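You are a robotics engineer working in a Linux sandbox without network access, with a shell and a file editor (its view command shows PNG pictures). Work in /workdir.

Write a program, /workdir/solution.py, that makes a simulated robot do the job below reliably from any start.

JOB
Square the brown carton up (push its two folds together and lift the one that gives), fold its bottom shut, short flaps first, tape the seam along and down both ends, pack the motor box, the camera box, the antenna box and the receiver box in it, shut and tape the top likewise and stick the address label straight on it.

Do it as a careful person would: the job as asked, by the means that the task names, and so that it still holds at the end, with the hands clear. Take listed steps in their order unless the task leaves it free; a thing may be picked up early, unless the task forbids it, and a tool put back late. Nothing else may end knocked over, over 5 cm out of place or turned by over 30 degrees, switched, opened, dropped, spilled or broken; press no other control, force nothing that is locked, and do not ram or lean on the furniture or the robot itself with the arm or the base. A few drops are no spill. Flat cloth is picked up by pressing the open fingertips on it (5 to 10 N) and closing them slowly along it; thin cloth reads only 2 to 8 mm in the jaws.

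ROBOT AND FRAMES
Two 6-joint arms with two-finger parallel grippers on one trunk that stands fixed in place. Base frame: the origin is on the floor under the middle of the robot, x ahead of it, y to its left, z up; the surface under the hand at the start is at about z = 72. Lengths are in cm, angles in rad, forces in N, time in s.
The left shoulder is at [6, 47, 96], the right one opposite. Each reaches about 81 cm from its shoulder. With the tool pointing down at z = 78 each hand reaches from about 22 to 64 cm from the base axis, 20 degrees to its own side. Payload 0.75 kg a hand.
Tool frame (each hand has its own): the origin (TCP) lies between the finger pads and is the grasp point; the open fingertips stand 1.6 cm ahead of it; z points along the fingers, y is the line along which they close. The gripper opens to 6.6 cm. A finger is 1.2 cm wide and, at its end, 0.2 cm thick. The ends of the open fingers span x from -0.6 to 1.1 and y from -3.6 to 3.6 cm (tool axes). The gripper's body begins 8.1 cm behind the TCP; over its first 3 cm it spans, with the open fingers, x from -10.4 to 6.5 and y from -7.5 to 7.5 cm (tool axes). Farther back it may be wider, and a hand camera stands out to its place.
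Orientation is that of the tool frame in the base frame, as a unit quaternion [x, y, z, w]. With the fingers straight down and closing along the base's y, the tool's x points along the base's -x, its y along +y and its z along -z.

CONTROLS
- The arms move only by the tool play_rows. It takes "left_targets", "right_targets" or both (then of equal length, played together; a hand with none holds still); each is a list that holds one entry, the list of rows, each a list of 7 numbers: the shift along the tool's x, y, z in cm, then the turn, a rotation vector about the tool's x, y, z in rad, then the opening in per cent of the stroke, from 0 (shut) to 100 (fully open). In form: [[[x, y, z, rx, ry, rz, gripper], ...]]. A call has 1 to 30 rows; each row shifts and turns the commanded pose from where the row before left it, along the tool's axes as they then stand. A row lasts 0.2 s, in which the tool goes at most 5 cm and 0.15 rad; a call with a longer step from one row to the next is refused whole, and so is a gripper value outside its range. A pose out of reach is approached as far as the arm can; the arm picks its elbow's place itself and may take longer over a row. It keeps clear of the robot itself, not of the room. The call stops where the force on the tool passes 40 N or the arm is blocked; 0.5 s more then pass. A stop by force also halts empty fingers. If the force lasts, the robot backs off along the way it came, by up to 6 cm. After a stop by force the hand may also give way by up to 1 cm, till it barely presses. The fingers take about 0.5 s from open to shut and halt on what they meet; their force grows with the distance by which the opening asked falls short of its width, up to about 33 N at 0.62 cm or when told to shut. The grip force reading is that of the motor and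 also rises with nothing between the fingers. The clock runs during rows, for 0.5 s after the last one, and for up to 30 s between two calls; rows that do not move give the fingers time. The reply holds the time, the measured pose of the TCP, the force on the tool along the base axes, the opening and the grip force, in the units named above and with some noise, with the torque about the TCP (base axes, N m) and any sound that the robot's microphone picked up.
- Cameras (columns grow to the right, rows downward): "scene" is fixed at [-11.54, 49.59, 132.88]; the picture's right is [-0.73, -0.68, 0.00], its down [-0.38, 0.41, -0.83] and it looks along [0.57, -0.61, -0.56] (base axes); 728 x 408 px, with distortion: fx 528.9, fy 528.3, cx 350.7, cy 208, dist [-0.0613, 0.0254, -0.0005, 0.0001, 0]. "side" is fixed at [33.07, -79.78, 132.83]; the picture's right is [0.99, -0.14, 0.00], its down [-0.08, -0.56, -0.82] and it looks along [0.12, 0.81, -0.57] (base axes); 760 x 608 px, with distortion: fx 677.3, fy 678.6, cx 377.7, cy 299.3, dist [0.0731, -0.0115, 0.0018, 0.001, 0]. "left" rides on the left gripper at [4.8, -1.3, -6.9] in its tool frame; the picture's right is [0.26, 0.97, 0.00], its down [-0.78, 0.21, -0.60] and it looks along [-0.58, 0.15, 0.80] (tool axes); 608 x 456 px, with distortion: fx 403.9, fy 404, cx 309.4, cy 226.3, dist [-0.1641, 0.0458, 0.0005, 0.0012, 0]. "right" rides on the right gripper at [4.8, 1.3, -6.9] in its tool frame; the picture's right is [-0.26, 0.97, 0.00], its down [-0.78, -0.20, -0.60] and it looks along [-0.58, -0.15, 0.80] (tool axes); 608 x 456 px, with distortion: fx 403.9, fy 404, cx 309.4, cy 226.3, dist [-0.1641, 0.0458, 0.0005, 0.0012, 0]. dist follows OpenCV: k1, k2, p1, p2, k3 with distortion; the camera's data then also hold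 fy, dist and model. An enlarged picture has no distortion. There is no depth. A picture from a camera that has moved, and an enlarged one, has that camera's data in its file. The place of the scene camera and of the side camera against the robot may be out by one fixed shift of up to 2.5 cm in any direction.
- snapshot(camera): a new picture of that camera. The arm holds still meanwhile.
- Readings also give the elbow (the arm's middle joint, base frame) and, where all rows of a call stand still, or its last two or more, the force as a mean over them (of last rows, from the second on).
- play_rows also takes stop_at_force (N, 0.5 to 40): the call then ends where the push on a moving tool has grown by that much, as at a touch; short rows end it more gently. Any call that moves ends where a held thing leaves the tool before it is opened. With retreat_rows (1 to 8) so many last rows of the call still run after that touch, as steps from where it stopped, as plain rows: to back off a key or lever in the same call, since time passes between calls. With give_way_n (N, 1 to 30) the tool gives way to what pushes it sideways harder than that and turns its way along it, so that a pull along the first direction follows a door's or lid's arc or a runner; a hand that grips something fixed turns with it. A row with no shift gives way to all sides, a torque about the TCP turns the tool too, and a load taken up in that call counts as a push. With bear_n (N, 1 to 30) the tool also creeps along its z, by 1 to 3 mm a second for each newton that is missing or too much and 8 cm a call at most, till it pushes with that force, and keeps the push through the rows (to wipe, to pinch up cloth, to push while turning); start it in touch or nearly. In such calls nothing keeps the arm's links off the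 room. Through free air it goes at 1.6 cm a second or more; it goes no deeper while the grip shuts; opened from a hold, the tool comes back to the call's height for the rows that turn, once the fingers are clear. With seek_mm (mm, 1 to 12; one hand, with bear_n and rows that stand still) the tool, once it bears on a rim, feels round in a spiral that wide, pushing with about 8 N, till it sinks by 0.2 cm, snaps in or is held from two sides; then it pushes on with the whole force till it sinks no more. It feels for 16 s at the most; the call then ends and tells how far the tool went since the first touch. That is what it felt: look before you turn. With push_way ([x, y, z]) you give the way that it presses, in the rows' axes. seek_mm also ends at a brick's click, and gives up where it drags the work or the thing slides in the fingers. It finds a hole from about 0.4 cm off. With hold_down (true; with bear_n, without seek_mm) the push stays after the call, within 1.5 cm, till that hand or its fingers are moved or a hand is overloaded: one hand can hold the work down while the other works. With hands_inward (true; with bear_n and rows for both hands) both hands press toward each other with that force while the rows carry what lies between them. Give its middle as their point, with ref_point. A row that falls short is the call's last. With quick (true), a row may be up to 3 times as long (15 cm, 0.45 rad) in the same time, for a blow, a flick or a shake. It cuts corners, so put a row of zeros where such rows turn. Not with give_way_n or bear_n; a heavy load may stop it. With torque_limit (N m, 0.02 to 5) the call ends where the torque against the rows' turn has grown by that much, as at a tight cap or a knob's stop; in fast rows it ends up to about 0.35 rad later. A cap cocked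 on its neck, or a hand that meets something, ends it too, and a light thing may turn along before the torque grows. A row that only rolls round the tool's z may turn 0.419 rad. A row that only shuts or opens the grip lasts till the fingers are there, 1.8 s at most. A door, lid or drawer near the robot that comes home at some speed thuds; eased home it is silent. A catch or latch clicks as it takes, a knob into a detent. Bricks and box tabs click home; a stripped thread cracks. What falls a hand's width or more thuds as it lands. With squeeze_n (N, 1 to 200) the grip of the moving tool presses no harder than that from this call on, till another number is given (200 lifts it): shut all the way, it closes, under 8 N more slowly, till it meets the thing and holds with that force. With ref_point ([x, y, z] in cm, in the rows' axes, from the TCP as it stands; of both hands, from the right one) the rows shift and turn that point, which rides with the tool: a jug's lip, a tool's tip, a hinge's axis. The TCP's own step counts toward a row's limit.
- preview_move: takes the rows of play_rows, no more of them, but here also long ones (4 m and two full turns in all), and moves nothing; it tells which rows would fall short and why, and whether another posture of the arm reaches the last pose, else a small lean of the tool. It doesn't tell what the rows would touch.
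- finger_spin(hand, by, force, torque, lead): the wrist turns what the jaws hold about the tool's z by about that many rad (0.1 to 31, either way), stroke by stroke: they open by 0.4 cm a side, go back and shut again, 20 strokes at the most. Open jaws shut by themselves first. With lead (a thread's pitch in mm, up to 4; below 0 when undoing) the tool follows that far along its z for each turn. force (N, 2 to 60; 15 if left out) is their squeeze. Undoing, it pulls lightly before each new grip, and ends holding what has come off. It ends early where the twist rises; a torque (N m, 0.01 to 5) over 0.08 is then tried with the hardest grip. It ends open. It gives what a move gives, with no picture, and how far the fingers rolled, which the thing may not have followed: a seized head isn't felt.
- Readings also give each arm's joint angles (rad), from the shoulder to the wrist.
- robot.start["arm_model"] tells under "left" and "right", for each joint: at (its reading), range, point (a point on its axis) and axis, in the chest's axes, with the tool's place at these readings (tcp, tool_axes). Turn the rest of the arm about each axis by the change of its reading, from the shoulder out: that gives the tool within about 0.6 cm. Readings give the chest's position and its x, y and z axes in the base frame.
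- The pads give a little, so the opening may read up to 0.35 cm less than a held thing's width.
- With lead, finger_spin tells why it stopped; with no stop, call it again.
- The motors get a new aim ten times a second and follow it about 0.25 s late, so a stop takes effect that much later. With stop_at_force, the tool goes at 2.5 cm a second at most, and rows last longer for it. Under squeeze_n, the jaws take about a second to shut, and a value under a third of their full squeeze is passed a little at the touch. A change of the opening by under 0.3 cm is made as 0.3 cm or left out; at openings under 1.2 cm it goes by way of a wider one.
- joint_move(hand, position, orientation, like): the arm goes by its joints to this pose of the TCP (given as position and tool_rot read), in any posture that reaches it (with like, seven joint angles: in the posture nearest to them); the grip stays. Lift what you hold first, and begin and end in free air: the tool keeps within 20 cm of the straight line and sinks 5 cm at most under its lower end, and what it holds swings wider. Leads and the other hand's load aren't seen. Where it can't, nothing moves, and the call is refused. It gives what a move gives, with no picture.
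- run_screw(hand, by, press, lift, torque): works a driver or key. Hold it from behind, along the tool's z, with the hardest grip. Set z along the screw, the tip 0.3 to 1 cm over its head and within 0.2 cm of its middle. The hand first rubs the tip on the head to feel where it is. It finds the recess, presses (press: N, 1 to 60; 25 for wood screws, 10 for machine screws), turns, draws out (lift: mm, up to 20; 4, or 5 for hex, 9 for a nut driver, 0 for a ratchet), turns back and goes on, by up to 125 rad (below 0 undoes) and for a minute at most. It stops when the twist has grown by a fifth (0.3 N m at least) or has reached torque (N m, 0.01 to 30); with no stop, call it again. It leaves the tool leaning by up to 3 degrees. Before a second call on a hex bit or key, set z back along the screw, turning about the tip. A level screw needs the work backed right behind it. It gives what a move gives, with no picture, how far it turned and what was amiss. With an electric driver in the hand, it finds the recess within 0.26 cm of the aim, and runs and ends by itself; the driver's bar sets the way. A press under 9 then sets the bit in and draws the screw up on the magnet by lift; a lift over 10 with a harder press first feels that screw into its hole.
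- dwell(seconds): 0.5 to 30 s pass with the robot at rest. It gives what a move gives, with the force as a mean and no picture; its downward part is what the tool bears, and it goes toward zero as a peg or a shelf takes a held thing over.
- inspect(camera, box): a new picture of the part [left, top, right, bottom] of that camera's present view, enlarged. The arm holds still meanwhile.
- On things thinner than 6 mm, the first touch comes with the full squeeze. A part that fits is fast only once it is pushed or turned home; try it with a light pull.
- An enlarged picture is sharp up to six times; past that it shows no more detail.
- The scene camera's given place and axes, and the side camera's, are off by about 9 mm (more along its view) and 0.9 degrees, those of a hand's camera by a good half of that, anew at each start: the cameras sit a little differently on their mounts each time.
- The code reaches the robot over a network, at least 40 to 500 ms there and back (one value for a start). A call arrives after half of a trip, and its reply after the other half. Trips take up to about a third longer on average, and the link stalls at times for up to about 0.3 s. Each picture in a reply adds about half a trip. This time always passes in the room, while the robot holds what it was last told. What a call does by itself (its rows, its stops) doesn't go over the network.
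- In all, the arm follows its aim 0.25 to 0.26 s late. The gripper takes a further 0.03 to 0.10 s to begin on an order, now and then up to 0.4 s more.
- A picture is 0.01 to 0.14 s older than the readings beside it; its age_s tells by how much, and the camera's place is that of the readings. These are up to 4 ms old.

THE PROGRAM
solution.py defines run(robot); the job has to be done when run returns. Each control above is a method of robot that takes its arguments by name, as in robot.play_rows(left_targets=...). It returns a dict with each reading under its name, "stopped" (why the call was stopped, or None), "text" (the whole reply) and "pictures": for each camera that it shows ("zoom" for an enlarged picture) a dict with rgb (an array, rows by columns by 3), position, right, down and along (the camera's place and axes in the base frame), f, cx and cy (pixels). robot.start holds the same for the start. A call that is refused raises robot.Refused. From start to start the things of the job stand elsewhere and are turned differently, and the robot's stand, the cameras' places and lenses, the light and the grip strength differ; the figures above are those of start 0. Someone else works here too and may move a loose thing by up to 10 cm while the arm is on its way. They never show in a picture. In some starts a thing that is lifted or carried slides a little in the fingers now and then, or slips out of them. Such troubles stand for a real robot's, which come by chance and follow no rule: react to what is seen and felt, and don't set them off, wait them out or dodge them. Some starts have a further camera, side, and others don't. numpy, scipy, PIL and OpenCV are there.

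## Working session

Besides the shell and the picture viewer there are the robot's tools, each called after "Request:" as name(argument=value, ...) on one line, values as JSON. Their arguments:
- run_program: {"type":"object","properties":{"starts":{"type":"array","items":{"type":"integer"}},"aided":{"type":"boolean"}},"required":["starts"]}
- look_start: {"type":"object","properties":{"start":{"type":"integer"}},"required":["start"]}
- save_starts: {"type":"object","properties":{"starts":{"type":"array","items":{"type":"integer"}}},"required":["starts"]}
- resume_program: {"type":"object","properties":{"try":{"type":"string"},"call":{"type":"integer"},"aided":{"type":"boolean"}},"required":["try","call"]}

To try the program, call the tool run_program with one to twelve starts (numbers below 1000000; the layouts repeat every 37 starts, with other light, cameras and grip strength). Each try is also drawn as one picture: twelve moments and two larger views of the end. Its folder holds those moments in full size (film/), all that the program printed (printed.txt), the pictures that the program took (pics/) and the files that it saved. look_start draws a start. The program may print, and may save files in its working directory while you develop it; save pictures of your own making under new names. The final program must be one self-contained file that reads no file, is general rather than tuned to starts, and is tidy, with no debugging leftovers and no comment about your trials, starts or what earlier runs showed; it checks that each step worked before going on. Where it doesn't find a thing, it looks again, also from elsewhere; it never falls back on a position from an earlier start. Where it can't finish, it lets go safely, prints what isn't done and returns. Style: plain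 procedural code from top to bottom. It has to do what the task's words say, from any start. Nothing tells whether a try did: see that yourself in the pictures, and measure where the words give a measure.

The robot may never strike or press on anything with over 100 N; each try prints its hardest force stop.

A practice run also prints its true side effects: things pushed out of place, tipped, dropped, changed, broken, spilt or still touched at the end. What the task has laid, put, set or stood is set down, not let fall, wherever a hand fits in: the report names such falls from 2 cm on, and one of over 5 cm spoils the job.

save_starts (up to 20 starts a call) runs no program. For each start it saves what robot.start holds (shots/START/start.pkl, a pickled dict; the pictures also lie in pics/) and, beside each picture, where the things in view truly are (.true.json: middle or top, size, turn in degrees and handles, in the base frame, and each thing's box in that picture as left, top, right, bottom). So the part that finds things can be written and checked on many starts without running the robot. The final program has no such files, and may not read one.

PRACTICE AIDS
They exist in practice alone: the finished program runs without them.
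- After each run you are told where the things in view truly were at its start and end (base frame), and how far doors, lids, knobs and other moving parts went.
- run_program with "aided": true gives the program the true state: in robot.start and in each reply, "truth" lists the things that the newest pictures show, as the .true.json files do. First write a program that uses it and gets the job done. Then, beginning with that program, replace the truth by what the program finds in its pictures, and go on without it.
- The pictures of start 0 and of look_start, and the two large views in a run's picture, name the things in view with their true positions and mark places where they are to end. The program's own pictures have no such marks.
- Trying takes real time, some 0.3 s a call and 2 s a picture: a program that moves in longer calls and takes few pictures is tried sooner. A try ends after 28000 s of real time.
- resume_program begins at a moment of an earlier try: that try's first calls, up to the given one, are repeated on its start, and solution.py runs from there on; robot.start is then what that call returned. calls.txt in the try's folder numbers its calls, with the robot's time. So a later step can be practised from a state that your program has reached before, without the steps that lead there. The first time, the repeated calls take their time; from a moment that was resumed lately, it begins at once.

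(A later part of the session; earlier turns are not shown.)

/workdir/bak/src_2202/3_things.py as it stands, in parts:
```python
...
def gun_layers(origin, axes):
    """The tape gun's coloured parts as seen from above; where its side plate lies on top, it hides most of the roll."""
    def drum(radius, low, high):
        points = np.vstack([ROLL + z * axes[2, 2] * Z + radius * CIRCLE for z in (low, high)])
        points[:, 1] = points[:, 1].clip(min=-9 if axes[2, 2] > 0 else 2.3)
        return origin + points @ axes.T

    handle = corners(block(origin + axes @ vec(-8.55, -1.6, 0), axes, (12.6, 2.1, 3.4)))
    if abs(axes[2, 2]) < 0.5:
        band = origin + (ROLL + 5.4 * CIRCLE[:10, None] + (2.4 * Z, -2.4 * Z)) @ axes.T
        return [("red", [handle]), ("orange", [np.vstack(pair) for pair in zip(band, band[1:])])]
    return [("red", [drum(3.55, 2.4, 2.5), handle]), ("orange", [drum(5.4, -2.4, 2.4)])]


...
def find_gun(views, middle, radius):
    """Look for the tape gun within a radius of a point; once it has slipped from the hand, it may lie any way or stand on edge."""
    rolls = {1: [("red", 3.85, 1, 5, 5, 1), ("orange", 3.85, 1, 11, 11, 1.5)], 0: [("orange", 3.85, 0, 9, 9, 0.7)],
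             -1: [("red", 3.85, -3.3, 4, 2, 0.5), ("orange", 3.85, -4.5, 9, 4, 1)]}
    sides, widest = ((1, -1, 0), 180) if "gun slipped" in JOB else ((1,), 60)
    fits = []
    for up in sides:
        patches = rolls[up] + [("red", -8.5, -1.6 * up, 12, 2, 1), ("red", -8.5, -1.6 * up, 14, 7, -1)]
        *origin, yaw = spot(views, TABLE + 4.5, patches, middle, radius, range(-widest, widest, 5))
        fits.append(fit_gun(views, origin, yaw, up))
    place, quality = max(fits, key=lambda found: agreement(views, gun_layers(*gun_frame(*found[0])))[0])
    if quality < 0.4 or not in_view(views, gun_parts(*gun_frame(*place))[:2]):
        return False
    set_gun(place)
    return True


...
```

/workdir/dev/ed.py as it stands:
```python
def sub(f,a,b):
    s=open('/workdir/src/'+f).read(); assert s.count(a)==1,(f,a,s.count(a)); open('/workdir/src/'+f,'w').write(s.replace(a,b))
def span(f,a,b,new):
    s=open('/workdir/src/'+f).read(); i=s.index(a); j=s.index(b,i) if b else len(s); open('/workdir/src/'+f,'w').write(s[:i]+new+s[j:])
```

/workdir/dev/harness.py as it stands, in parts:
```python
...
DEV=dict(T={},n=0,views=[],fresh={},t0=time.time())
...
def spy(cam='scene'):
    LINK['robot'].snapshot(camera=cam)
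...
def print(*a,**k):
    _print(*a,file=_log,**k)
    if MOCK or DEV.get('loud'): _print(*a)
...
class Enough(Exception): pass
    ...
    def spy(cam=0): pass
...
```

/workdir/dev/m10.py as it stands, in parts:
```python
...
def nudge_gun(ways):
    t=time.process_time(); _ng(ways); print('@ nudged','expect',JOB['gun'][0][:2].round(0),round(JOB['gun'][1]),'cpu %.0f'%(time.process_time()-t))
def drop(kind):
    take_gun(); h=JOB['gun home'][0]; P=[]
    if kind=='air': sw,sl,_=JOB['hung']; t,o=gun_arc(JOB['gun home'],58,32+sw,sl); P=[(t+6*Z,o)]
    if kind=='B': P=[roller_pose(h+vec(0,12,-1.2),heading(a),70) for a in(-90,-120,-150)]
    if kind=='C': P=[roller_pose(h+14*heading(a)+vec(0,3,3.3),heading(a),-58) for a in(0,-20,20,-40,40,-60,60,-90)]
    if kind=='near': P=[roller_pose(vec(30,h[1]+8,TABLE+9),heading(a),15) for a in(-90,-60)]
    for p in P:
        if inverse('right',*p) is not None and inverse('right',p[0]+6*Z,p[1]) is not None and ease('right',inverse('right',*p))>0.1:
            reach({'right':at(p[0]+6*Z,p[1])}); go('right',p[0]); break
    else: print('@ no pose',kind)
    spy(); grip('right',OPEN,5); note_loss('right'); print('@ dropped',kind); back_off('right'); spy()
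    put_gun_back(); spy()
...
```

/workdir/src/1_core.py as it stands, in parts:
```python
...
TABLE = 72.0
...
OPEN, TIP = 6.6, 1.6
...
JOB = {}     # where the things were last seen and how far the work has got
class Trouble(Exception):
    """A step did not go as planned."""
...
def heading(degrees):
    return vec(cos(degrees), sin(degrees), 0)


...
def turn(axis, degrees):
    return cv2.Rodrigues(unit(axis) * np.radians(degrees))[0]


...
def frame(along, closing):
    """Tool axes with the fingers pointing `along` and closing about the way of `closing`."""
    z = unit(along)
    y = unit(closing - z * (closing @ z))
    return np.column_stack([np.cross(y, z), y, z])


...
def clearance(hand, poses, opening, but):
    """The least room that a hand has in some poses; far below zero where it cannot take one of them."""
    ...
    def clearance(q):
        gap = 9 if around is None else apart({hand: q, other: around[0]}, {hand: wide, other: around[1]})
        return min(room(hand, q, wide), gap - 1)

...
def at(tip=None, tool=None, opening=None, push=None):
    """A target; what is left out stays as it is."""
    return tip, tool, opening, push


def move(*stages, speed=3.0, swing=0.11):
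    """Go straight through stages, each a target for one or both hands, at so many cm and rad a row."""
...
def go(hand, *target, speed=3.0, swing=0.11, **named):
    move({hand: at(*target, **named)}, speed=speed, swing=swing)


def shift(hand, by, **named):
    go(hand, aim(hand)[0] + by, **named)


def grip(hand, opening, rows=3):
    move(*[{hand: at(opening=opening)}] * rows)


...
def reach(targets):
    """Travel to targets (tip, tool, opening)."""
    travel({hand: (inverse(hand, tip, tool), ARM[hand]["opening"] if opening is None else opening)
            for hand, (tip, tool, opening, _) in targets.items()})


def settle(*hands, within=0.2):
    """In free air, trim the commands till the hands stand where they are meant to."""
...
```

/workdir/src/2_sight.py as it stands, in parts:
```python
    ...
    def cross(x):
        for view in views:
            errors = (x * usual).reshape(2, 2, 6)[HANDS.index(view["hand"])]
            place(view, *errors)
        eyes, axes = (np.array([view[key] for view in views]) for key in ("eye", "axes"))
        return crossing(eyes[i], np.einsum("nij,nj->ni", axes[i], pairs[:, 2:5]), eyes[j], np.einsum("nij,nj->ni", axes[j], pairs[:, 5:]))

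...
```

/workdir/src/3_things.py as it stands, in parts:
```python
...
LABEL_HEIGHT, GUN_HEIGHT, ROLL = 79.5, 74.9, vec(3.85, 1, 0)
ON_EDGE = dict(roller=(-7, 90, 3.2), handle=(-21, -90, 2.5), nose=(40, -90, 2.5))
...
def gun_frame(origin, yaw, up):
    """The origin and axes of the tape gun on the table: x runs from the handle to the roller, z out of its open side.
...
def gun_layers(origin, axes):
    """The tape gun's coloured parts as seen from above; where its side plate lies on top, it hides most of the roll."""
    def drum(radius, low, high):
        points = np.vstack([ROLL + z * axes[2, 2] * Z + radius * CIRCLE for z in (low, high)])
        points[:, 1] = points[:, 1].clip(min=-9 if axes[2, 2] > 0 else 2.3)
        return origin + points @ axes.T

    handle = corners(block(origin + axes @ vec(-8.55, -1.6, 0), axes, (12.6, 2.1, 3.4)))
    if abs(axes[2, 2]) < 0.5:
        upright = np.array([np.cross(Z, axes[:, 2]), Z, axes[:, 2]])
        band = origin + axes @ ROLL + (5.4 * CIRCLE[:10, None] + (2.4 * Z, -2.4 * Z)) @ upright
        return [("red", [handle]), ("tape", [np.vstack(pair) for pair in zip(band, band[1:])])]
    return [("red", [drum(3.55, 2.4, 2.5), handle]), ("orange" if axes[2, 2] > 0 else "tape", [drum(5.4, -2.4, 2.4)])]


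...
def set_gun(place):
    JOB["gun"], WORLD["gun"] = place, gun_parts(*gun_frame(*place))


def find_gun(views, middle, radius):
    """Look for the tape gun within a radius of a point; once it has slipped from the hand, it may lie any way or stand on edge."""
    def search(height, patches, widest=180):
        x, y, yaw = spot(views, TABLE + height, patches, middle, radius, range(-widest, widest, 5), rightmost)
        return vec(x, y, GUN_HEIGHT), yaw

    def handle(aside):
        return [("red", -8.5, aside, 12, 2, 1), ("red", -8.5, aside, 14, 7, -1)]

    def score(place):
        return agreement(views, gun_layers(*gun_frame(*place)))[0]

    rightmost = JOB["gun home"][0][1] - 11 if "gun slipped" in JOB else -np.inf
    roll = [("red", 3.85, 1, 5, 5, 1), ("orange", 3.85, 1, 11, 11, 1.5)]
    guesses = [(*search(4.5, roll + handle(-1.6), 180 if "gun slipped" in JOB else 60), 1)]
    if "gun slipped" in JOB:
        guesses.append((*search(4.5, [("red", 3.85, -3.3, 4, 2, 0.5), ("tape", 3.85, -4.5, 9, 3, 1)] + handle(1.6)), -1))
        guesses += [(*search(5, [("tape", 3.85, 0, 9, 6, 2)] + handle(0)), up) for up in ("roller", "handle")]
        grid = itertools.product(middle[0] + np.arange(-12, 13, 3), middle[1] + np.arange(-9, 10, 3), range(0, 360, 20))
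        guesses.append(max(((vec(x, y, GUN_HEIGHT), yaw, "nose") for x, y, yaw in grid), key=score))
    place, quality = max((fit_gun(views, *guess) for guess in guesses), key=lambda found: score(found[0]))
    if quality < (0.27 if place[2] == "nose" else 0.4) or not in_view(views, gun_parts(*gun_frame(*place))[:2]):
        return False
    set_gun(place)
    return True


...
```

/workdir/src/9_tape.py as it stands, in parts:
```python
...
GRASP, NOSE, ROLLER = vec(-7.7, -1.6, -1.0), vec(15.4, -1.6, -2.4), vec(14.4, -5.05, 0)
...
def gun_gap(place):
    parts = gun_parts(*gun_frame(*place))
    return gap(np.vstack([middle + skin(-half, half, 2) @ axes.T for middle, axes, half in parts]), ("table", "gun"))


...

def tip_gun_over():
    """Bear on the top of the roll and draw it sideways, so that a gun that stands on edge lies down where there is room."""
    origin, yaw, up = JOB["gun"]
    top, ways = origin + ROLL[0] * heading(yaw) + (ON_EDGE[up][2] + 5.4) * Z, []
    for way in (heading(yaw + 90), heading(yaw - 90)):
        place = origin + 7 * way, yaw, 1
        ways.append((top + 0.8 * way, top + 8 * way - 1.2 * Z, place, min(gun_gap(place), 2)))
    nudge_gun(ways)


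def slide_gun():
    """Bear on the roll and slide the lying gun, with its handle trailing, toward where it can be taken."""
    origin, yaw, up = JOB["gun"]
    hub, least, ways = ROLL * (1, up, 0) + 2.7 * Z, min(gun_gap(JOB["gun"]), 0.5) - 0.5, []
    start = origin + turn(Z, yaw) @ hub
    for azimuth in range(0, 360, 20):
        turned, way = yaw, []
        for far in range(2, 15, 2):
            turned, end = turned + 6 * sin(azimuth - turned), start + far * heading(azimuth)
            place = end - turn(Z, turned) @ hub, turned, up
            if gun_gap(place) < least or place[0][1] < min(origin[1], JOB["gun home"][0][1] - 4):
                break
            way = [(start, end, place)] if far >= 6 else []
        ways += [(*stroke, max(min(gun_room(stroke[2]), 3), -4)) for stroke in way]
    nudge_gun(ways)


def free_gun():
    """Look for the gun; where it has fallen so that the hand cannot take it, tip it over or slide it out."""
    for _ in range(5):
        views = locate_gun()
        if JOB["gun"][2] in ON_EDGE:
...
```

Request:
run_program(starts=[29,23,18,5,12,31], aided=true)

```text
start 29: the program ran to its end; ended at 282 s after 100 calls; force stops 0; side effects: none; picture: runs/155_start29/film.png
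truly, at the start (base frame, cm): brown carton middle [40.0, -5.9, 72.2], turned -66.0 degrees; motor box middle [32.7, 23.3, 74.0], turned -11.0 degrees; brown carton inside top [36.0, -7.7, 79.8], turned -66.0 degrees; camera box middle [51.3, 15.0, 73.8], turned -97.0 degrees; antenna box middle [43.5, 19.6, 73.4], turned 68.0 degrees; receiver box middle [32.7, 12.5, 73.2], turned -14.0 degrees; address label middle [63.3, 15.8, 79.5], turned -75.0 degrees; brown carton left bottom flap middle [30.8, -6.2, 72.8], turned to 0.0 degrees (shut 90.0, open 0.0); brown carton front bottom flap middle [31.9, -9.5, 72.2], turned to 0.0 degrees (shut 90.0, open 0.0); brown carton left top flap middle [46.3, 0.8, 72.8], turned to 0.0 degrees (shut 90.0, open 0.0); brown carton left wall middle [38.6, -2.7, 72.8], turned to 2.0 degrees (shut 90.0, open 0.0); brown carton front top flap middle [48.1, -2.2, 72.2], turned to 0.0 degrees (shut 90.0, open 0.0); brown carton back bottom flap middle [38.1, -23.2, 73.1], turned to 0.0 degrees (shut 90.0, open 0.0); label feeder middle [67.0, 16.8, 75.7], turned -75.0 degrees; brown carton back wall middle [46.2, -19.6, 73.1], turned to 178.0 degrees (shut 90.0, open 0.0); brown carton back top flap middle [54.3, -15.9, 73.1], turned to 0.0 degrees (shut 90.0, open 0.0)
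truly, at the end (base frame, cm): brown carton middle [40.0, -5.9, 72.2], turned -66.0 degrees; motor box middle [32.7, 23.3, 74.0], turned -11.0 degrees; brown carton inside top [36.0, -7.7, 79.8], turned -66.0 degrees; camera box middle [51.3, 15.0, 73.8], turned -97.0 degrees; antenna box middle [43.5, 19.6, 73.4], turned 68.0 degrees; receiver box middle [32.7, 12.5, 73.2], turned -14.0 degrees; address label middle [63.3, 15.8, 79.5], turned -75.0 degrees; red tape gun middle [51.0, -52.4, 80.7], turned -22.0 degrees; power lead middle [46.8, -69.2, 72.3]; power lead middle [40.0, -69.2, 72.3]; power lead middle [33.2, -69.2, 72.3]; power plug middle [48.5, -79.5, 72.6], turned -88.0 degrees; power plug middle [45.1, -79.5, 72.6], turned -91.0 degrees; power plug middle [41.7, -79.5, 72.6], turned -88.0 degrees; power plug middle [38.3, -79.5, 72.6], turned -91.0 degrees; power plug middle [34.9, -79.5, 72.6], turned -88.0 degrees
truly, parts that move: brown carton left bottom flap turns from 90 (shut) to 0 (open) degrees: 0 at the start, 0 to 0 on the way, 0 at the end; brown carton front bottom flap turns from 90 (shut) to 0 (open) degrees: 0 at the start, 0 to 0 on the way, 0 at the end; brown carton left top flap turns from 90 (shut) to 0 (open) degrees: 0 at the start, 0 to 0 on the way, 0 at the end; brown carton left wall turns from 90 (shut) to 0 (open) degrees: 2 at the start, 2 to 2 on the way, 2 at the end; brown carton front top flap turns from 90 (shut) to 0 (open) degrees: 0 at the start, 0 to 0 on the way, 0 at the end; brown carton back bottom flap turns from 90 (shut) to 0 (open) degrees: 0 at the start, 0 to 0 on the way, 0 at the end; brown carton back wall turns from 90 (shut) to 0 (open) degrees: 178 at the start, 178 to 178 on the way, 178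 at the end; brown carton back top flap turns from 90 (shut) to 0 (open) degrees: 0 at the start, 0 to 0 on the way, 0 at the end
@ dropped C
 @ find True ['1:q0.30 t1292', '-1:q0.00 t0', 'roller:q0.00 t0', 'handle:q-0.58 t-3790', 'nose:q0.34 t2769'] [ 49. -46.] 339 nose true [48.6, -45.9, 80.7] -25.0 90
 @ nudged expect [ 46. -52.] 339 cpu 0
 @ find True ['1:q-0.18 t-597', '-1:q-0.56 t-924', 'roller:q0.50 t172', 'handle:q0.48 t141', 'nose:q0.32 t2649'] [ 47. -52.] 331 nose true [46.9, -52.2, 80.7] -23.0 90 old
 @ nudged expect [ 50. -46.] 331 cpu 0
 @ find True ['1:q-0.08 t-453', '-1:q0.00 t-919', 'roller:q0.00 t-620', 'handle:q0.00 t-731', 'nose:q0.41 t3168'] [ 51. -46.] 340 nose true [51.3, -46.1, 80.7] -23.0 90
 @ nudged expect [ 49. -53.] 340 cpu 0
 @ find True ['1:q0.58 t900', '-1:q0.00 t-138', 'roller:q-0.12 t-558', 'handle:q-0.13 t-616', 'nose:q0.38 t3487'] [ 49. -53.] 341 nose true [49.3, -52.6, 80.7] -21.0 90
 @ nudged expect [ 51. -46.] 341 cpu 0
 @ find True ['1:q-0.09 t-488', '-1:q0.00 t-413', 'roller:q0.00 t-280', 'handle:q0.00 t-907', 'nose:q0.41 t3175'] [ 53. -46.] 343 nose true [52.5, -45.6, 80.7] -21.0 90
 @ nudged expect [ 50. -52.] 343 cpu 0
 @ GAVE UP the tape gun does not come to lie where it can be taken

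END locate_gun1 t 281.5 calls 100 real 318

start 23: the program ran to its end; ended at 246 s after 96 calls; force stops 0; side effects: none; picture: runs/155_start23/film.png
truly, at the start (base frame, cm): brown carton middle [40.9, -8.5, 72.2], turned -88.0 degrees; motor box middle [29.8, 15.4, 74.0], turned 173.0 degrees; brown carton inside top [36.4, -8.7, 79.8], turned -88.0 degrees; camera box middle [21.9, 5.2, 73.8], turned 88.0 degrees; antenna box middle [29.1, 25.0, 73.4], turned -85.0 degrees; receiver box middle [45.6, 7.9, 73.2], turned 157.0 degrees; address label middle [47.6, 21.3, 79.5], turned -101.0 degrees; brown carton left wall middle [40.8, -5.0, 72.8], turned to 2.0 degrees (shut 90.0, open 0.0); brown carton left bottom flap middle [32.3, -5.4, 72.8], turned to 0.0 degrees (shut 90.0, open 0.0); brown carton front bottom flap middle [32.0, -8.9, 72.2], turned to 0.0 degrees (shut 90.0, open 0.0); brown carton left top flap middle [49.2, -4.6, 72.8], turned to 0.0 degrees (shut 90.0, open 0.0); brown carton front top flap middle [49.8, -8.1, 72.2], turned to 0.0 degrees (shut 90.0, open 0.0); brown carton back wall middle [41.5, -23.5, 73.1], turned to 178.0 degrees (shut 90.0, open 0.0); brown carton back bottom flap middle [32.6, -23.9, 73.1], turned to 0.0 degrees (shut 90.0, open 0.0); brown carton back top flap middle [50.4, -23.1, 73.1], turned to 0.0 degrees (shut 90.0, open 0.0); brown carton right wall middle [41.7, -27.0, 72.4], turned to 2.0 degrees (shut 90.0, open 0.0)
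truly, at the end (base frame, cm): motor box middle [29.8, 15.4, 74.0], turned 173.0 degrees; brown carton inside top [36.4, -8.7, 79.8], turned -88.0 degrees; camera box middle [21.9, 5.2, 73.8], turned 88.0 degrees; antenna box middle [29.1, 25.0, 73.4], turned -85.0 degrees; receiver box middle [45.6, 7.9, 73.2], turned 157.0 degrees; address label middle [47.6, 21.3, 79.5], turned -101.0 degrees; power lead middle [36.8, -69.2, 72.3]; power plug middle [38.5, -79.5, 72.6], turned -88.0 degrees; power plug middle [35.1, -79.5, 72.6], turned -91.0 degrees; wiring chart middle [69.9, -85.0, 85.3], turned -90.0 degrees; power plug middle [31.7, -79.5, 72.6], turned -88.0 degrees; power lead middle [30.0, -69.2, 72.3]; red tape gun middle [49.0, -44.2, 80.7], turned 11.0 degrees; power plug middle [28.3, -79.5, 72.6], turned -91.0 degrees; video plug middle [38.4, -90.3, 72.6], turned -179.0 degrees; label feeder middle [51.4, 20.6, 75.7], turned -101.0 degrees
truly, parts that move: brown carton left wall turns from 90 (shut) to 0 (open) degrees: 2 at the start, 2 to 2 on the way, 2 at the end; brown carton left bottom flap turns from 90 (shut) to 0 (open) degrees: 0 at the start, 0 to 0 on the way, 0 at the end; brown carton front bottom flap turns from 90 (shut) to 0 (open) degrees: 0 at the start, 0 to 0 on the way, 0 at the end; brown carton left top flap turns from 90 (shut) to 0 (open) degrees: 0 at the start, 0 to 0 on the way, 0 at the end; brown carton front top flap turns from 90 (shut) to 0 (open) degrees: 0 at the start, 0 to 0 on the way, 0 at the end; brown carton back wall turns from 90 (shut) to 0 (open) degrees: 178 at the start, 178 to 178 on the way, 178 at the end; brown carton back bottom flap turns from 90 (shut) to 0 (open) degrees: 0 at the start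, 0 to 0 on the way, 0 at the end; brown carton back top flap turns from 90 (shut) to 0 (open) degrees: 0 at the start, 0 to 0 on the way, 0 at the end
@ dropped C
 @ find True ['1:q-0.02 t-322', '-1:q-0.46 t-3880', 'roller:q0.00 t0', 'handle:q0.00 t0', 'nose:q0.32 t3019'] [ 43. -43.] -1 nose true [42.3, -43.8, 80.7] -4.0 90
 @ nudged expect [ 43. -50.] -1 cpu 0
 @ find True ['1:q0.09 t316', '-1:q0.24 t85', 'roller:q-0.19 t-1546', 'handle:q-0.14 t-1170', 'nose:q0.42 t4118'] [ 44. -51.] -8 nose true [43.2, -50.9, 80.7] -5.0 90 old
 @ nudged expect [ 45. -44.] -8 cpu 0
 @ find True ['1:q0.18 t299', '-1:q-0.31 t-1895', 'roller:q0.00 t0', 'handle:q0.00 t0', 'nose:q0.44 t4032'] [ 46. -44.] 9 nose true [45.6, -44.2, 80.7] 6.0 90
 @ nudged expect [ 47. -51.] 9 cpu 0
 @ find True ['1:q0.07 t222', '-1:q0.00 t0', 'roller:q-0.12 t-2190', 'handle:q0.00 t0', 'nose:q0.45 t4248'] [ 48. -51.] 0 nose true [47.7, -50.9, 80.7] -5.0 90
 @ nudged expect [ 48. -44.] 0 cpu 0
 @ find False ['1:q0.38 t1351', '-1:q0.00 t-9', 'roller:q0.00 t0', 'handle:q0.00 t0', 'nose:q0.26 t1953'] true [49.0, -44.2, 80.7] 11.0 90
 @ find False ['1:q0.31 t1678', '-1:q0.00 t-20', 'roller:q0.00 t-243', 'handle:q0.00 t0', 'nose:q0.23 t2105'] true [49.0, -44.2, 80.7] 11.0 90
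 @ GAVE UP the tape gun is not to be seen

END locate_gun1 t 246.4 calls 96 real 294

start 18: the program ran to its end; ended at 210 s after 82 calls; force stops 0; side effects: none; picture: runs/155_start18/film.png
truly, at the start (base frame, cm): brown carton middle [41.5, -1.5, 72.2], turned -90.0 degrees; motor box middle [36.5, 33.3, 74.0], turned 87.0 degrees; brown carton inside top [37.0, -1.5, 79.8], turned -90.0 degrees; camera box middle [29.5, 20.0, 73.8], turned -96.0 degrees; antenna box middle [44.6, 27.9, 73.4], turned 112.0 degrees; receiver box middle [38.5, 18.8, 73.2], turned -4.0 degrees; address label middle [51.8, 27.0, 79.5], turned -90.0 degrees; brown carton left bottom flap middle [33.0, 2.0, 72.8], turned to 0.0 degrees (shut 90.0, open 0.0); label feeder middle [55.6, 27.0, 75.7], turned -90.0 degrees; brown carton front bottom flap middle [32.6, -1.5, 72.2], turned to 0.0 degrees (shut 90.0, open 0.0); brown carton left wall middle [41.5, 2.0, 72.8], turned to 2.0 degrees (shut 90.0, open 0.0); brown carton back bottom flap middle [32.6, -16.5, 73.1], turned to 0.0 degrees (shut 90.0, open 0.0); brown carton back wall middle [41.5, -16.5, 73.1], turned to 178.0 degrees (shut 90.0, open 0.0); brown carton left top flap middle [50.0, 2.0, 72.8], turned to 0.0 degrees (shut 90.0, open 0.0); brown carton front top flap middle [50.4, -1.5, 72.2], turned to 0.0 degrees (shut 90.0, open 0.0); brown carton back top flap middle [50.4, -16.5, 73.1], turned to 0.0 degrees (shut 90.0, open 0.0)
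truly, at the end (base frame, cm): brown carton middle [41.2, -1.1, 72.2], turned -89.0 degrees; motor box middle [36.5, 33.3, 74.0], turned 87.0 degrees; brown carton inside top [36.8, -1.2, 79.8], turned -89.0 degrees; camera box middle [29.5, 20.0, 73.8], turned -96.0 degrees; antenna box middle [44.6, 27.9, 73.4], turned 112.0 degrees; receiver box middle [38.5, 18.8, 73.2], turned -4.0 degrees; address label middle [51.8, 27.0, 79.5], turned -90.0 degrees; red tape gun middle [43.7, -42.4, 74.9], turned 5.0 degrees; power lead middle [35.0, -64.2, 72.3]; power lead middle [41.8, -64.2, 72.3]; power lead middle [28.2, -64.2, 72.3]; brown carton back bottom flap middle [32.6, -16.3, 73.1], turned to 0.4 degrees (shut 90.0, open 0.0); brown carton back wall middle [41.5, -16.1, 73.1], turned to 178.0 degrees (shut 90.0, open 0.0); power plug middle [36.7, -74.5, 72.6], turned -88.0 degrees; power plug middle [33.3, -74.5, 72.6], turned -91.0 degrees; power plug middle [40.1, -74.5, 72.6], turned -91.0 degrees
truly, parts that move: brown carton left bottom flap turns from 90 (shut) to 0 (open) degrees: 0 at the start, 0 to 0 on the way, 0 at the end; brown carton front bottom flap turns from 90 (shut) to 0 (open) degrees: 0 at the start, 0 to 0.1 on the way, 0.1 at the end; brown carton left wall turns from 90 (shut) to 0 (open) degrees: 2 at the start, 2 to 2 on the way, 2 at the end; brown carton back bottom flap turns from 90 (shut) to 0 (open) degrees: 0 at the start, 0 to 0.4 on the way, 0.4 at the end; brown carton back wall turns from 90 (shut) to 0 (open) degrees: 178 at the start, 178 to 178 on the way, 178 at the end; brown carton left top flap turns from 90 (shut) to 0 (open) degrees: 0 at the start, 0 to 0 on the way, 0 at the end; brown carton front top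 flap turns from 90 (shut) to 0 (open) degrees: 0 at the start, 0 to 0 on the way, -0 at the end; brown carton back top flap turns from 90 (shut) to 0 (open) degrees: 0 at the start, 0 to 0 on the way, 0 at the end
@ dropped B
 @ find True ['1:q0.04 t312', '-1:q0.25 t1117', 'roller:q0.66 t4052', 'handle:q0.80 t4829', 'nose:q0.22 t3499'] [ 40. -27.] -75 handle true [39.5, -26.6, 77.2] -78.0 90
 @ nudged expect [ 33. -29.] -75 cpu 0
 @ find True ['1:q0.74 t7901', '-1:q0.18 t1012', 'roller:q0.64 t423', 'handle:q0.72 t455', 'nose:q0.00 t0'] [ 35. -28.] -95 1 true [34.4, -27.6, 75.6] -96.0 3

END locate_gun1 t 209.2 calls 82 real 238

start 5: the program ran to its end; ended at 246 s after 90 calls; force stops 0; side effects: none; picture: runs/155_start5/film.png
truly, at the start (base frame, cm): motor box middle [30.5, 15.8, 74.0], turned 39.0 degrees; brown carton inside top [45.1, -13.2, 79.8], turned -109.0 degrees; camera box middle [29.2, -1.0, 73.8], turned 134.0 degrees; antenna box middle [36.1, 7.7, 73.4], turned 168.0 degrees; receiver box middle [49.4, 8.2, 73.2], turned -25.0 degrees; address label middle [60.1, 8.6, 79.5], turned -108.0 degrees; brown carton back bottom flap middle [35.9, -25.9, 73.1], turned to 0.0 degrees (shut 90.0, open 0.0); brown carton back wall middle [44.3, -28.8, 73.1], turned to 178.0 degrees (shut 90.0, open 0.0); brown carton right bottom flap middle [35.2, -29.3, 72.4], turned to -0.0 degrees (shut 90.0, open 0.0); brown carton front bottom flap middle [40.9, -11.7, 72.2], turned to 0.0 degrees (shut 90.0, open 0.0); brown carton left bottom flap middle [42.4, -8.5, 72.8], turned to 0.0 degrees (shut 90.0, open 0.0); brown carton back top flap middle [52.7, -31.8, 73.1], turned to 0.0 degrees (shut 90.0, open 0.0); brown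 carton left wall middle [50.5, -11.4, 72.8], turned to 2.0 degrees (shut 90.0, open 0.0); brown carton front top flap middle [57.7, -17.6, 72.2], turned to 0.0 degrees (shut 90.0, open 0.0); brown carton left top flap middle [58.5, -14.2, 72.8], turned to 0.0 degrees (shut 90.0, open 0.0); carton leaflet middle [76.5, -29.9, 85.3], turned -91.0 degrees
truly, at the end (base frame, cm): brown carton middle [49.3, -14.7, 72.2], turned -109.0 degrees; motor box middle [30.5, 15.8, 74.0], turned 39.0 degrees; brown carton inside top [45.1, -13.2, 79.8], turned -109.0 degrees; camera box middle [29.2, -1.0, 73.8], turned 134.0 degrees; antenna box middle [36.1, 7.7, 73.4], turned 168.0 degrees; receiver box middle [49.4, 8.2, 73.2], turned -25.0 degrees; address label middle [60.1, 8.6, 79.5], turned -108.0 degrees; brown carton back wall middle [44.3, -28.8, 73.1], turned to 178.0 degrees (shut 90.0, open 0.0); brown carton back top flap middle [52.7, -31.8, 73.1], turned to 0.0 degrees (shut 90.0, open 0.0); brown carton back bottom flap middle [35.9, -25.9, 73.1], turned to 0.0 degrees (shut 90.0, open 0.0); brown carton right bottom flap middle [35.2, -29.3, 72.4], turned to -0.0 degrees (shut 90.0, open 0.0); brown carton front top flap middle [57.7, -17.6, 72.2], turned to 0.0 degrees (shut 90.0, open 0.0); brown carton left wall middle [50.5, -11.4, 72.8], turned to 2.0 degrees (shut 90.0, open 0.0); brown carton front bottom flap middle [40.9, -11.7, 72.2], turned to 0.0 degrees (shut 90.0, open 0.0); carton leaflet middle [76.5, -29.9, 85.3], turned -91.0 degrees; brown carton left top flap middle [58.5, -14.2, 72.8], turned to 0.0 degrees (shut 90.0, open 0.0)
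truly, parts that move: brown carton back bottom flap turns from 90 (shut) to 0 (open) degrees: 0 at the start, 0 to 0 on the way, 0 at the end; brown carton back wall turns from 90 (shut) to 0 (open) degrees: 178 at the start, 178 to 178 on the way, 178 at the end; brown carton right bottom flap turns from 90 (shut) to 0 (open) degrees: -0 at the start, -0 to -0 on the way, -0 at the end; brown carton front bottom flap turns from 90 (shut) to 0 (open) degrees: 0 at the start, 0 to 0 on the way, 0 at the end; brown carton left bottom flap turns from 90 (shut) to 0 (open) degrees: 0 at the start, 0 to 0 on the way, 0 at the end; brown carton back top flap turns from 90 (shut) to 0 (open) degrees: 0 at the start, 0 to 0 on the way, 0 at the end; brown carton left wall turns from 90 (shut) to 0 (open) degrees: 2 at the start, 2 to 2 on the way, 2 at the end; brown carton front top flap turns from 90 (shut) to 0 (open) degrees: 0 at the start, 0 to 0 on the way, 0 at the end
@ dropped C
 @ find True ['1:q-0.05 t-641', '-1:q0.13 t986', 'roller:q0.61 t6176', 'handle:q0.70 t6860', 'nose:q-0.09 t-234'] [ 38. -58.] 41 handle true [37.6, -58.0, 76.9] 40.0 90
 @ nudged expect [ 43. -63.] 41 cpu 0
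 @ find True ['1:q0.08 t105', '-1:q0.21 t1397', 'roller:q0.63 t5325', 'handle:q0.72 t6051', 'nose:q-0.11 t-690'] [ 44. -63.] 38 handle true [43.3, -62.9, 76.9] 38.0 90
 @ nudged expect [ 48. -68.] 38 cpu 0
 @ find True ['1:q0.56 t336', '-1:q0.23 t1736', 'roller:q0.64 t6310', 'handle:q0.74 t7175', 'nose:q0.12 t1091'] [ 49. -67.] 18 handle true [48.0, -67.1, 77.0] 18.0 90
 @ nudged expect [ 46. -60.] 18 cpu 0
 @ find False ['1:q0.28 t150', '-1:q0.21 t1496', 'roller:q-0.26 t-1196', 'handle:q-0.28 t-1316', 'nose:q-0.27 t-1722'] true [47.2, -61.9, 74.7] 25.0 176
 @ find False ['1:q0.11 t255', '-1:q0.17 t1475', 'roller:q-0.23 t-1130', 'handle:q-0.25 t-1334', 'nose:q-0.39 t-2957'] true [47.2, -61.9, 74.7] 25.0 176 old
 @ GAVE UP the tape gun is not to be seen

END locate_gun1 t 245.5 calls 90 real 304

start 12: the program ran to its end; ended at 137 s after 55 calls; force stops 0; side effects: none; picture: runs/155_start12/film.png
truly, at the start (base frame, cm): brown carton middle [35.9, -13.2, 72.2], turned -72.0 degrees; motor box middle [34.5, 12.3, 74.0], turned 95.0 degrees; brown carton inside top [31.6, -14.6, 79.8], turned -72.0 degrees; camera box middle [26.0, 11.1, 73.8], turned -5.0 degrees; antenna box middle [25.3, 20.1, 73.4], turned 32.0 degrees; receiver box middle [52.6, 0.0, 73.2], turned -90.0 degrees; address label middle [50.2, 18.4, 79.5], turned -88.0 degrees; brown carton left wall middle [34.7, -9.8, 72.8], turned to 2.0 degrees (shut 90.0, open 0.0); brown carton back wall middle [40.6, -27.4, 73.1], turned to 178.0 degrees (shut 90.0, open 0.0); brown carton front top flap middle [44.3, -10.3, 72.2], turned to 0.0 degrees (shut 90.0, open 0.0); brown carton left top flap middle [42.8, -7.1, 72.8], turned to 0.0 degrees (shut 90.0, open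 0.0); brown carton front bottom flap middle [27.4, -16.0, 72.2], turned to 0.0 degrees (shut 90.0, open 0.0); brown carton left bottom flap middle [26.7, -12.5, 72.8], turned to 0.0 degrees (shut 90.0, open 0.0); brown carton back top flap middle [49.0, -24.6, 73.1], turned to 0.0 degrees (shut 90.0, open 0.0); brown carton back bottom flap middle [32.2, -30.2, 73.1], turned to 0.0 degrees (shut 90.0, open 0.0); brown carton right top flap middle [49.8, -28.0, 72.4], turned to -0.0 degrees (shut 90.0, open 0.0)
truly, at the end (base frame, cm): brown carton middle [35.8, -12.3, 72.2], turned -73.0 degrees; motor box middle [34.5, 12.3, 74.0], turned 95.0 degrees; brown carton inside top [31.5, -13.6, 79.8], turned -73.0 degrees; camera box middle [26.0, 11.1, 73.8], turned -5.0 degrees; antenna box middle [25.3, 20.1, 73.4], turned 32.0 degrees; receiver box middle [52.6, 0.0, 73.2], turned -90.0 degrees; address label middle [50.2, 18.4, 79.5], turned -88.0 degrees; label feeder middle [54.0, 18.5, 75.7], turned -88.0 degrees
truly, parts that move: brown carton left wall turns from 90 (shut) to 0 (open) degrees: 2 at the start, 2 to 2 on the way, 2 at the end; brown carton back wall turns from 90 (shut) to 0 (open) degrees: 178 at the start, 178 to 178 on the way, 178 at the end; brown carton front top flap turns from 90 (shut) to 0 (open) degrees: 0 at the start, 0 to 0 on the way, 0 at the end; brown carton left top flap turns from 90 (shut) to 0 (open) degrees: 0 at the start, 0 to 0 on the way, 0 at the end; brown carton front bottom flap turns from 90 (shut) to 0 (open) degrees: 0 at the start, 0 to 0 on the way, 0 at the end; brown carton left bottom flap turns from 90 (shut) to 0 (open) degrees: 0 at the start, 0 to 0 on the way, 0 at the end; brown carton back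 top flap turns from 90 (shut) to 0 (open) degrees: 0 at the start, 0 to 0 on the way, 0 at the end; brown carton back bottom flap turns from 90 (shut) to 0 (open) degrees: 0 at the start, 0 to 0 on the way, 0 at the end
@ dropped B
 @ find False ['1:q0.26 t950', '-1:q0.36 t2935', 'roller:q0.00 t0', 'handle:q0.00 t0', 'nose:q0.00 t-311'] true [47.8, -56.2, 75.9] 95.0 171
 @ find False ['1:q0.11 t640', '-1:q0.34 t3324', 'roller:q0.00 t0', 'handle:q0.00 t0', 'nose:q0.00 t-311'] true [47.8, -56.2, 75.9] 95.0 171 old
 @ GAVE UP the tape gun is not to be seen

END locate_gun1 t 136.4 calls 55 real 213

start 31: the program ran to its end; ended at 221 s after 91 calls; force stops 0; side effects: none; picture: runs/155_start31/film.png
truly, at the start (base frame, cm): brown carton middle [41.9, -12.6, 72.2], turned -102.0 degrees; motor box middle [29.5, 21.0, 74.0], turned -163.0 degrees; brown carton inside top [37.5, -11.6, 79.8], turned -102.0 degrees; camera box middle [29.7, 10.4, 73.8], turned -130.0 degrees; antenna box middle [60.0, 3.0, 73.4], turned 52.0 degrees; receiver box middle [42.7, 7.4, 73.2], turned 85.0 degrees; address label middle [53.5, 18.1, 79.5], turned -91.0 degrees; brown carton left bottom flap middle [34.4, -7.3, 72.8], turned to 0.0 degrees (shut 90.0, open 0.0); brown carton front bottom flap middle [33.2, -10.7, 72.2], turned to 0.0 degrees (shut 90.0, open 0.0); brown carton left wall middle [42.7, -9.1, 72.8], turned to 2.0 degrees (shut 90.0, open 0.0); brown carton back bottom flap middle [30.0, -25.3, 73.1], turned to 0.0 degrees (shut 90.0, open 0.0); brown carton back wall middle [38.7, -27.2, 73.1], turned to 178.0 degrees (shut 90.0, open 0.0); brown carton right bottom flap middle [29.6, -28.8, 72.4], turned to -0.0 degrees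 (shut 90.0, open 0.0); brown carton left top flap middle [50.9, -11.0, 72.8], turned to 0.0 degrees (shut 90.0, open 0.0); brown carton right wall middle [37.9, -30.7, 72.4], turned to 2.0 degrees (shut 90.0, open 0.0); brown carton front top flap middle [50.6, -14.5, 72.2], turned to 0.0 degrees (shut 90.0, open 0.0)
truly, at the end (base frame, cm): brown carton middle [41.8, -12.4, 72.2], turned -102.0 degrees; motor box middle [29.5, 21.0, 74.0], turned -163.0 degrees; brown carton inside top [37.4, -11.5, 79.8], turned -102.0 degrees; camera box middle [29.7, 10.4, 73.8], turned -130.0 degrees; antenna box middle [60.0, 3.0, 73.4], turned 52.0 degrees; receiver box middle [42.7, 7.4, 73.2], turned 85.0 degrees; address label middle [53.5, 18.1, 79.5], turned -91.0 degrees; red tape gun middle [43.1, -46.7, 74.9], turned -14.0 degrees; brown carton right wall middle [38.1, -30.6, 72.4], turned to 2.0 degrees (shut 90.0, open 0.0); brown carton right bottom flap middle [29.8, -28.9, 72.4], turned to -0.0 degrees (shut 90.0, open 0.0); brown carton back wall middle [38.8, -27.1, 73.1], turned to 178.0 degrees (shut 90.0, open 0.0); brown carton back bottom flap middle [30.1, -25.4, 73.1], turned to 0.0 degrees (shut 90.0, open 0.0); brown carton back top flap middle [47.5, -28.9, 73.1], turned to 0.0 degrees (shut 90.0, open 0.0); power lead middle [35.0, -74.2, 72.3]; power lead middle [28.2, -74.2, 72.3]; power lead middle [41.8, -74.2, 72.3]
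truly, parts that move: brown carton left bottom flap turns from 90 (shut) to 0 (open) degrees: 0 at the start, 0 to 0 on the way, 0 at the end; brown carton front bottom flap turns from 90 (shut) to 0 (open) degrees: 0 at the start, 0 to 0 on the way, 0 at the end; brown carton left wall turns from 90 (shut) to 0 (open) degrees: 2 at the start, 2 to 2 on the way, 2 at the end; brown carton back bottom flap turns from 90 (shut) to 0 (open) degrees: 0 at the start, 0 to 0 on the way, 0 at the end; brown carton back wall turns from 90 (shut) to 0 (open) degrees: 178 at the start, 178 to 178 on the way, 178 at the end; brown carton right bottom flap turns from 90 (shut) to 0 (open) degrees: -0 at the start, -0 to -0 on the way, -0 at the end; brown carton left top flap turns from 90 (shut) to 0 (open) degrees: 0 at the start, 0 to 0 on the way, 0 at the end; brown carton right wall turns from 90 (shut) to 0 (open) degrees: 2 at the start, 2 to 2 on the way, 2 at the end
@ dropped C
 @ find True ['1:q0.12 t1546', '-1:q0.13 t1042', 'roller:q0.60 t6272', 'handle:q0.64 t6569', 'nose:q0.59 t270'] [ 30. -44.] -1 handle true [30.2, -43.8, 76.3] 0.0 90
 @ nudged expect [ 30. -51.] -1 cpu 0
 @ find True ['1:q0.79 t8109', '-1:q0.31 t1787', 'roller:q-0.00 t-22', 'handle:q-0.03 t-221', 'nose:q0.00 t0'] [ 29. -49.] -23 1 true [30.0, -49.4, 74.9] -23.0 0
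 @ nudged expect [ 43. -46.] -1 cpu 1
 @ find True ['1:q0.78 t8298', '-1:q0.27 t1689', 'roller:q0.06 t219', 'handle:q0.09 t417', 'nose:q-0.78 t-1917'] [ 42. -45.] -23 1 true [43.3, -44.7, 74.9] -23.0 0

END locate_gun1 t 221.0 calls 91 real 249
```

```bash
cd /workdir; cp -r src bak/src_2220; sed -n '/^def clearance/,/^def /p' src/1_core.py; cat > dev/e1.py <<'E'
import sys; sys.path.insert(0,'dev')
from ed import *
sub('3_things.py','("orange" if axes[2, 2] > 0 else "tape", [drum','("orange", [drum')
sub('3_things.py','("tape", 3.85, -4.5, 9, 3, 1)','("orange", 3.85, -4.5, 9, 4, 1)')
sub('3_things.py','[0][1] - 11 if','[0][1] - 13 if')
sub('3_things.py','quality < (0.27 if place[2] == "nose" else 0.4)','quality < (0.25 if place[2] == "nose" else 0.4)')
span('9_tape.py','def tip_gun_over','def slide_gun','''def tip_gun_over():
    """Tilt a gun that stands on edge by its handle, till it lies down where there is room; else draw the top of its roll over."""
    (origin, yaw, up), (middle, axes), home = JOB["gun"], gun_frame(*JOB["gun"]), JOB["gun home"][0]
    tip = np.maximum(middle + axes @ (GRASP * (1, 1, 0)) - 1.6 * Z, (-np.inf, -np.inf, TABLE + 1.1))
    top, ways, tilts = origin + ROLL[0] * heading(yaw) + (ON_EDGE[up][2] + 5.4) * Z, [], []
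    for way in (heading(yaw + 90), heading(yaw - 90)):
        place, edge = (origin + 7 * way, yaw, 1), origin + 2.7 * way + (TABLE - GUN_HEIGHT) * Z
        merit = min(gun_gap(place), 2) + 0.4 * min(place[0][1] - home[1], 0)
        ways.append((top + 1.4 * way, top + 8 * way - 1.2 * Z, place, merit))
        for closing, lean in itertools.product((way, -way), (0, 15, -15)):
            tool, turns = turn(way, lean) @ frame(-Z, closing), [turn(np.cross(Z, way), angle) for angle in range(0, 51, 10)]
            arc = [(edge + tilt @ (tip - edge), tilt @ tool) for tilt in turns]
            free = clearance("right", [(tip + 8 * Z, tool), *arc, (arc[-1][0] - 6 * arc[-1][1][:, 2], arc[-1][1])], 5.4, ("gun",))
            if free > -1.2:
                tilts.append((merit + min(free, 1) - 0.02 * abs(lean) - 0.3 * tool[:, 0] @ heading(yaw), arc, place))
    if not tilts:
        return nudge_gun(ways)
    _, arc, place = max(tilts, key=lambda option: option[0])
    reach({"right": at(tip + 8 * Z, arc[0][1], OPEN)})
    go("right", tip + 4 * Z)
    settle("right", within=0.3)
    go("right", tip, speed=1.2)
    grip("right", 0)
    move(*[{"right": at(*target)} for target in arc], speed=1.2)
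    grip("right", 5.4)
    shift("right", -6 * arc[-1][1][:, 2], speed=1.2)
    set_gun(place)
    JOB["gun slipped"] = place


''')
s=open('/workdir/dev/m10.py').read()
s=s.replace("def drop(kind):","""_tg=tip_gun_over
def tip_gun_over():
    _tg(); spy(); t=DEV['T'].get('red tape gun',{}); print('@ tipped',t.get('centre'),t.get('tilt'))
    DEV['tips']=DEV.get('tips',0)+1
    if DEV['tips']>1 or t.get('tilt')!=90: raise Trouble('bench end')
def drop(kind):""")
open('/workdir/dev/m10.py','w').write(s)
E
python3 dev/e1.py; grep -n "def spy" -A6 dev/harness.py | cut -c1-220; dev/mk dev/m10.py
```

```text
def clearance(hand, poses, opening, but):
    """The least room that a hand has in some poses; far below zero where it cannot take one of them."""
    qs = [inverse(hand, tip, tool) for tip, tool in poses]
    if any(q is None or ease(hand, q) < 0.06 for q in qs) or np.abs(np.diff(qs, axis=0)).max(initial=0) > 1:
        return -99.0
    if min(part[:, 2].min() for part in body(hand, qs[0], opening)[2:]) < TABLE + 0.7:
        return -99.0
    return min(room(hand, q, opening, (*but, "table")) for q in qs)


def apart(qs, openings):
46:def spy(cam='scene'):
47-    LINK['robot'].snapshot(camera=cam)
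48-def angles():
49-    T=DEV['T']; ab={'left':'L','right':'R','front':'F','back':'B','bottom':'b','top':'t','wall':'W','flap':''}; now=LINK['reply']['time_s']
50-    c=T.get('brown carton',{})
51-    print('   carton',c.get('centre'),c.get('yaw'),c.get('tilt'),' '.join(''.join(ab[w] for w in n.split()[2:])+('=%g' if t['at']>=now-0.5 else '~%g')%t['now'] for n,t in sorted(T.items()) if 'now' in t and n.startswi
52-def now(): return LINK['reply']['time_s']
--
124:    def spy(cam=0): pass
125-    def angles(): pass
126-    def check_hold(*a): pass
127-def true_carton():
128-    t=DEV['T']['brown carton']; c=JOB['carton']; m,ax=carton_frame(c); yaw=c['yaw']+wrap(t['yaw']-c['yaw'],180); u=heading(yaw); v=np.cross(Z,u)
129-    return min((np.array(t['centre'])+sg*7.65*v for sg in(1,-1)),key=lambda p:norm(p-m)),u,v
130-def see(tag):
22:20:13
```

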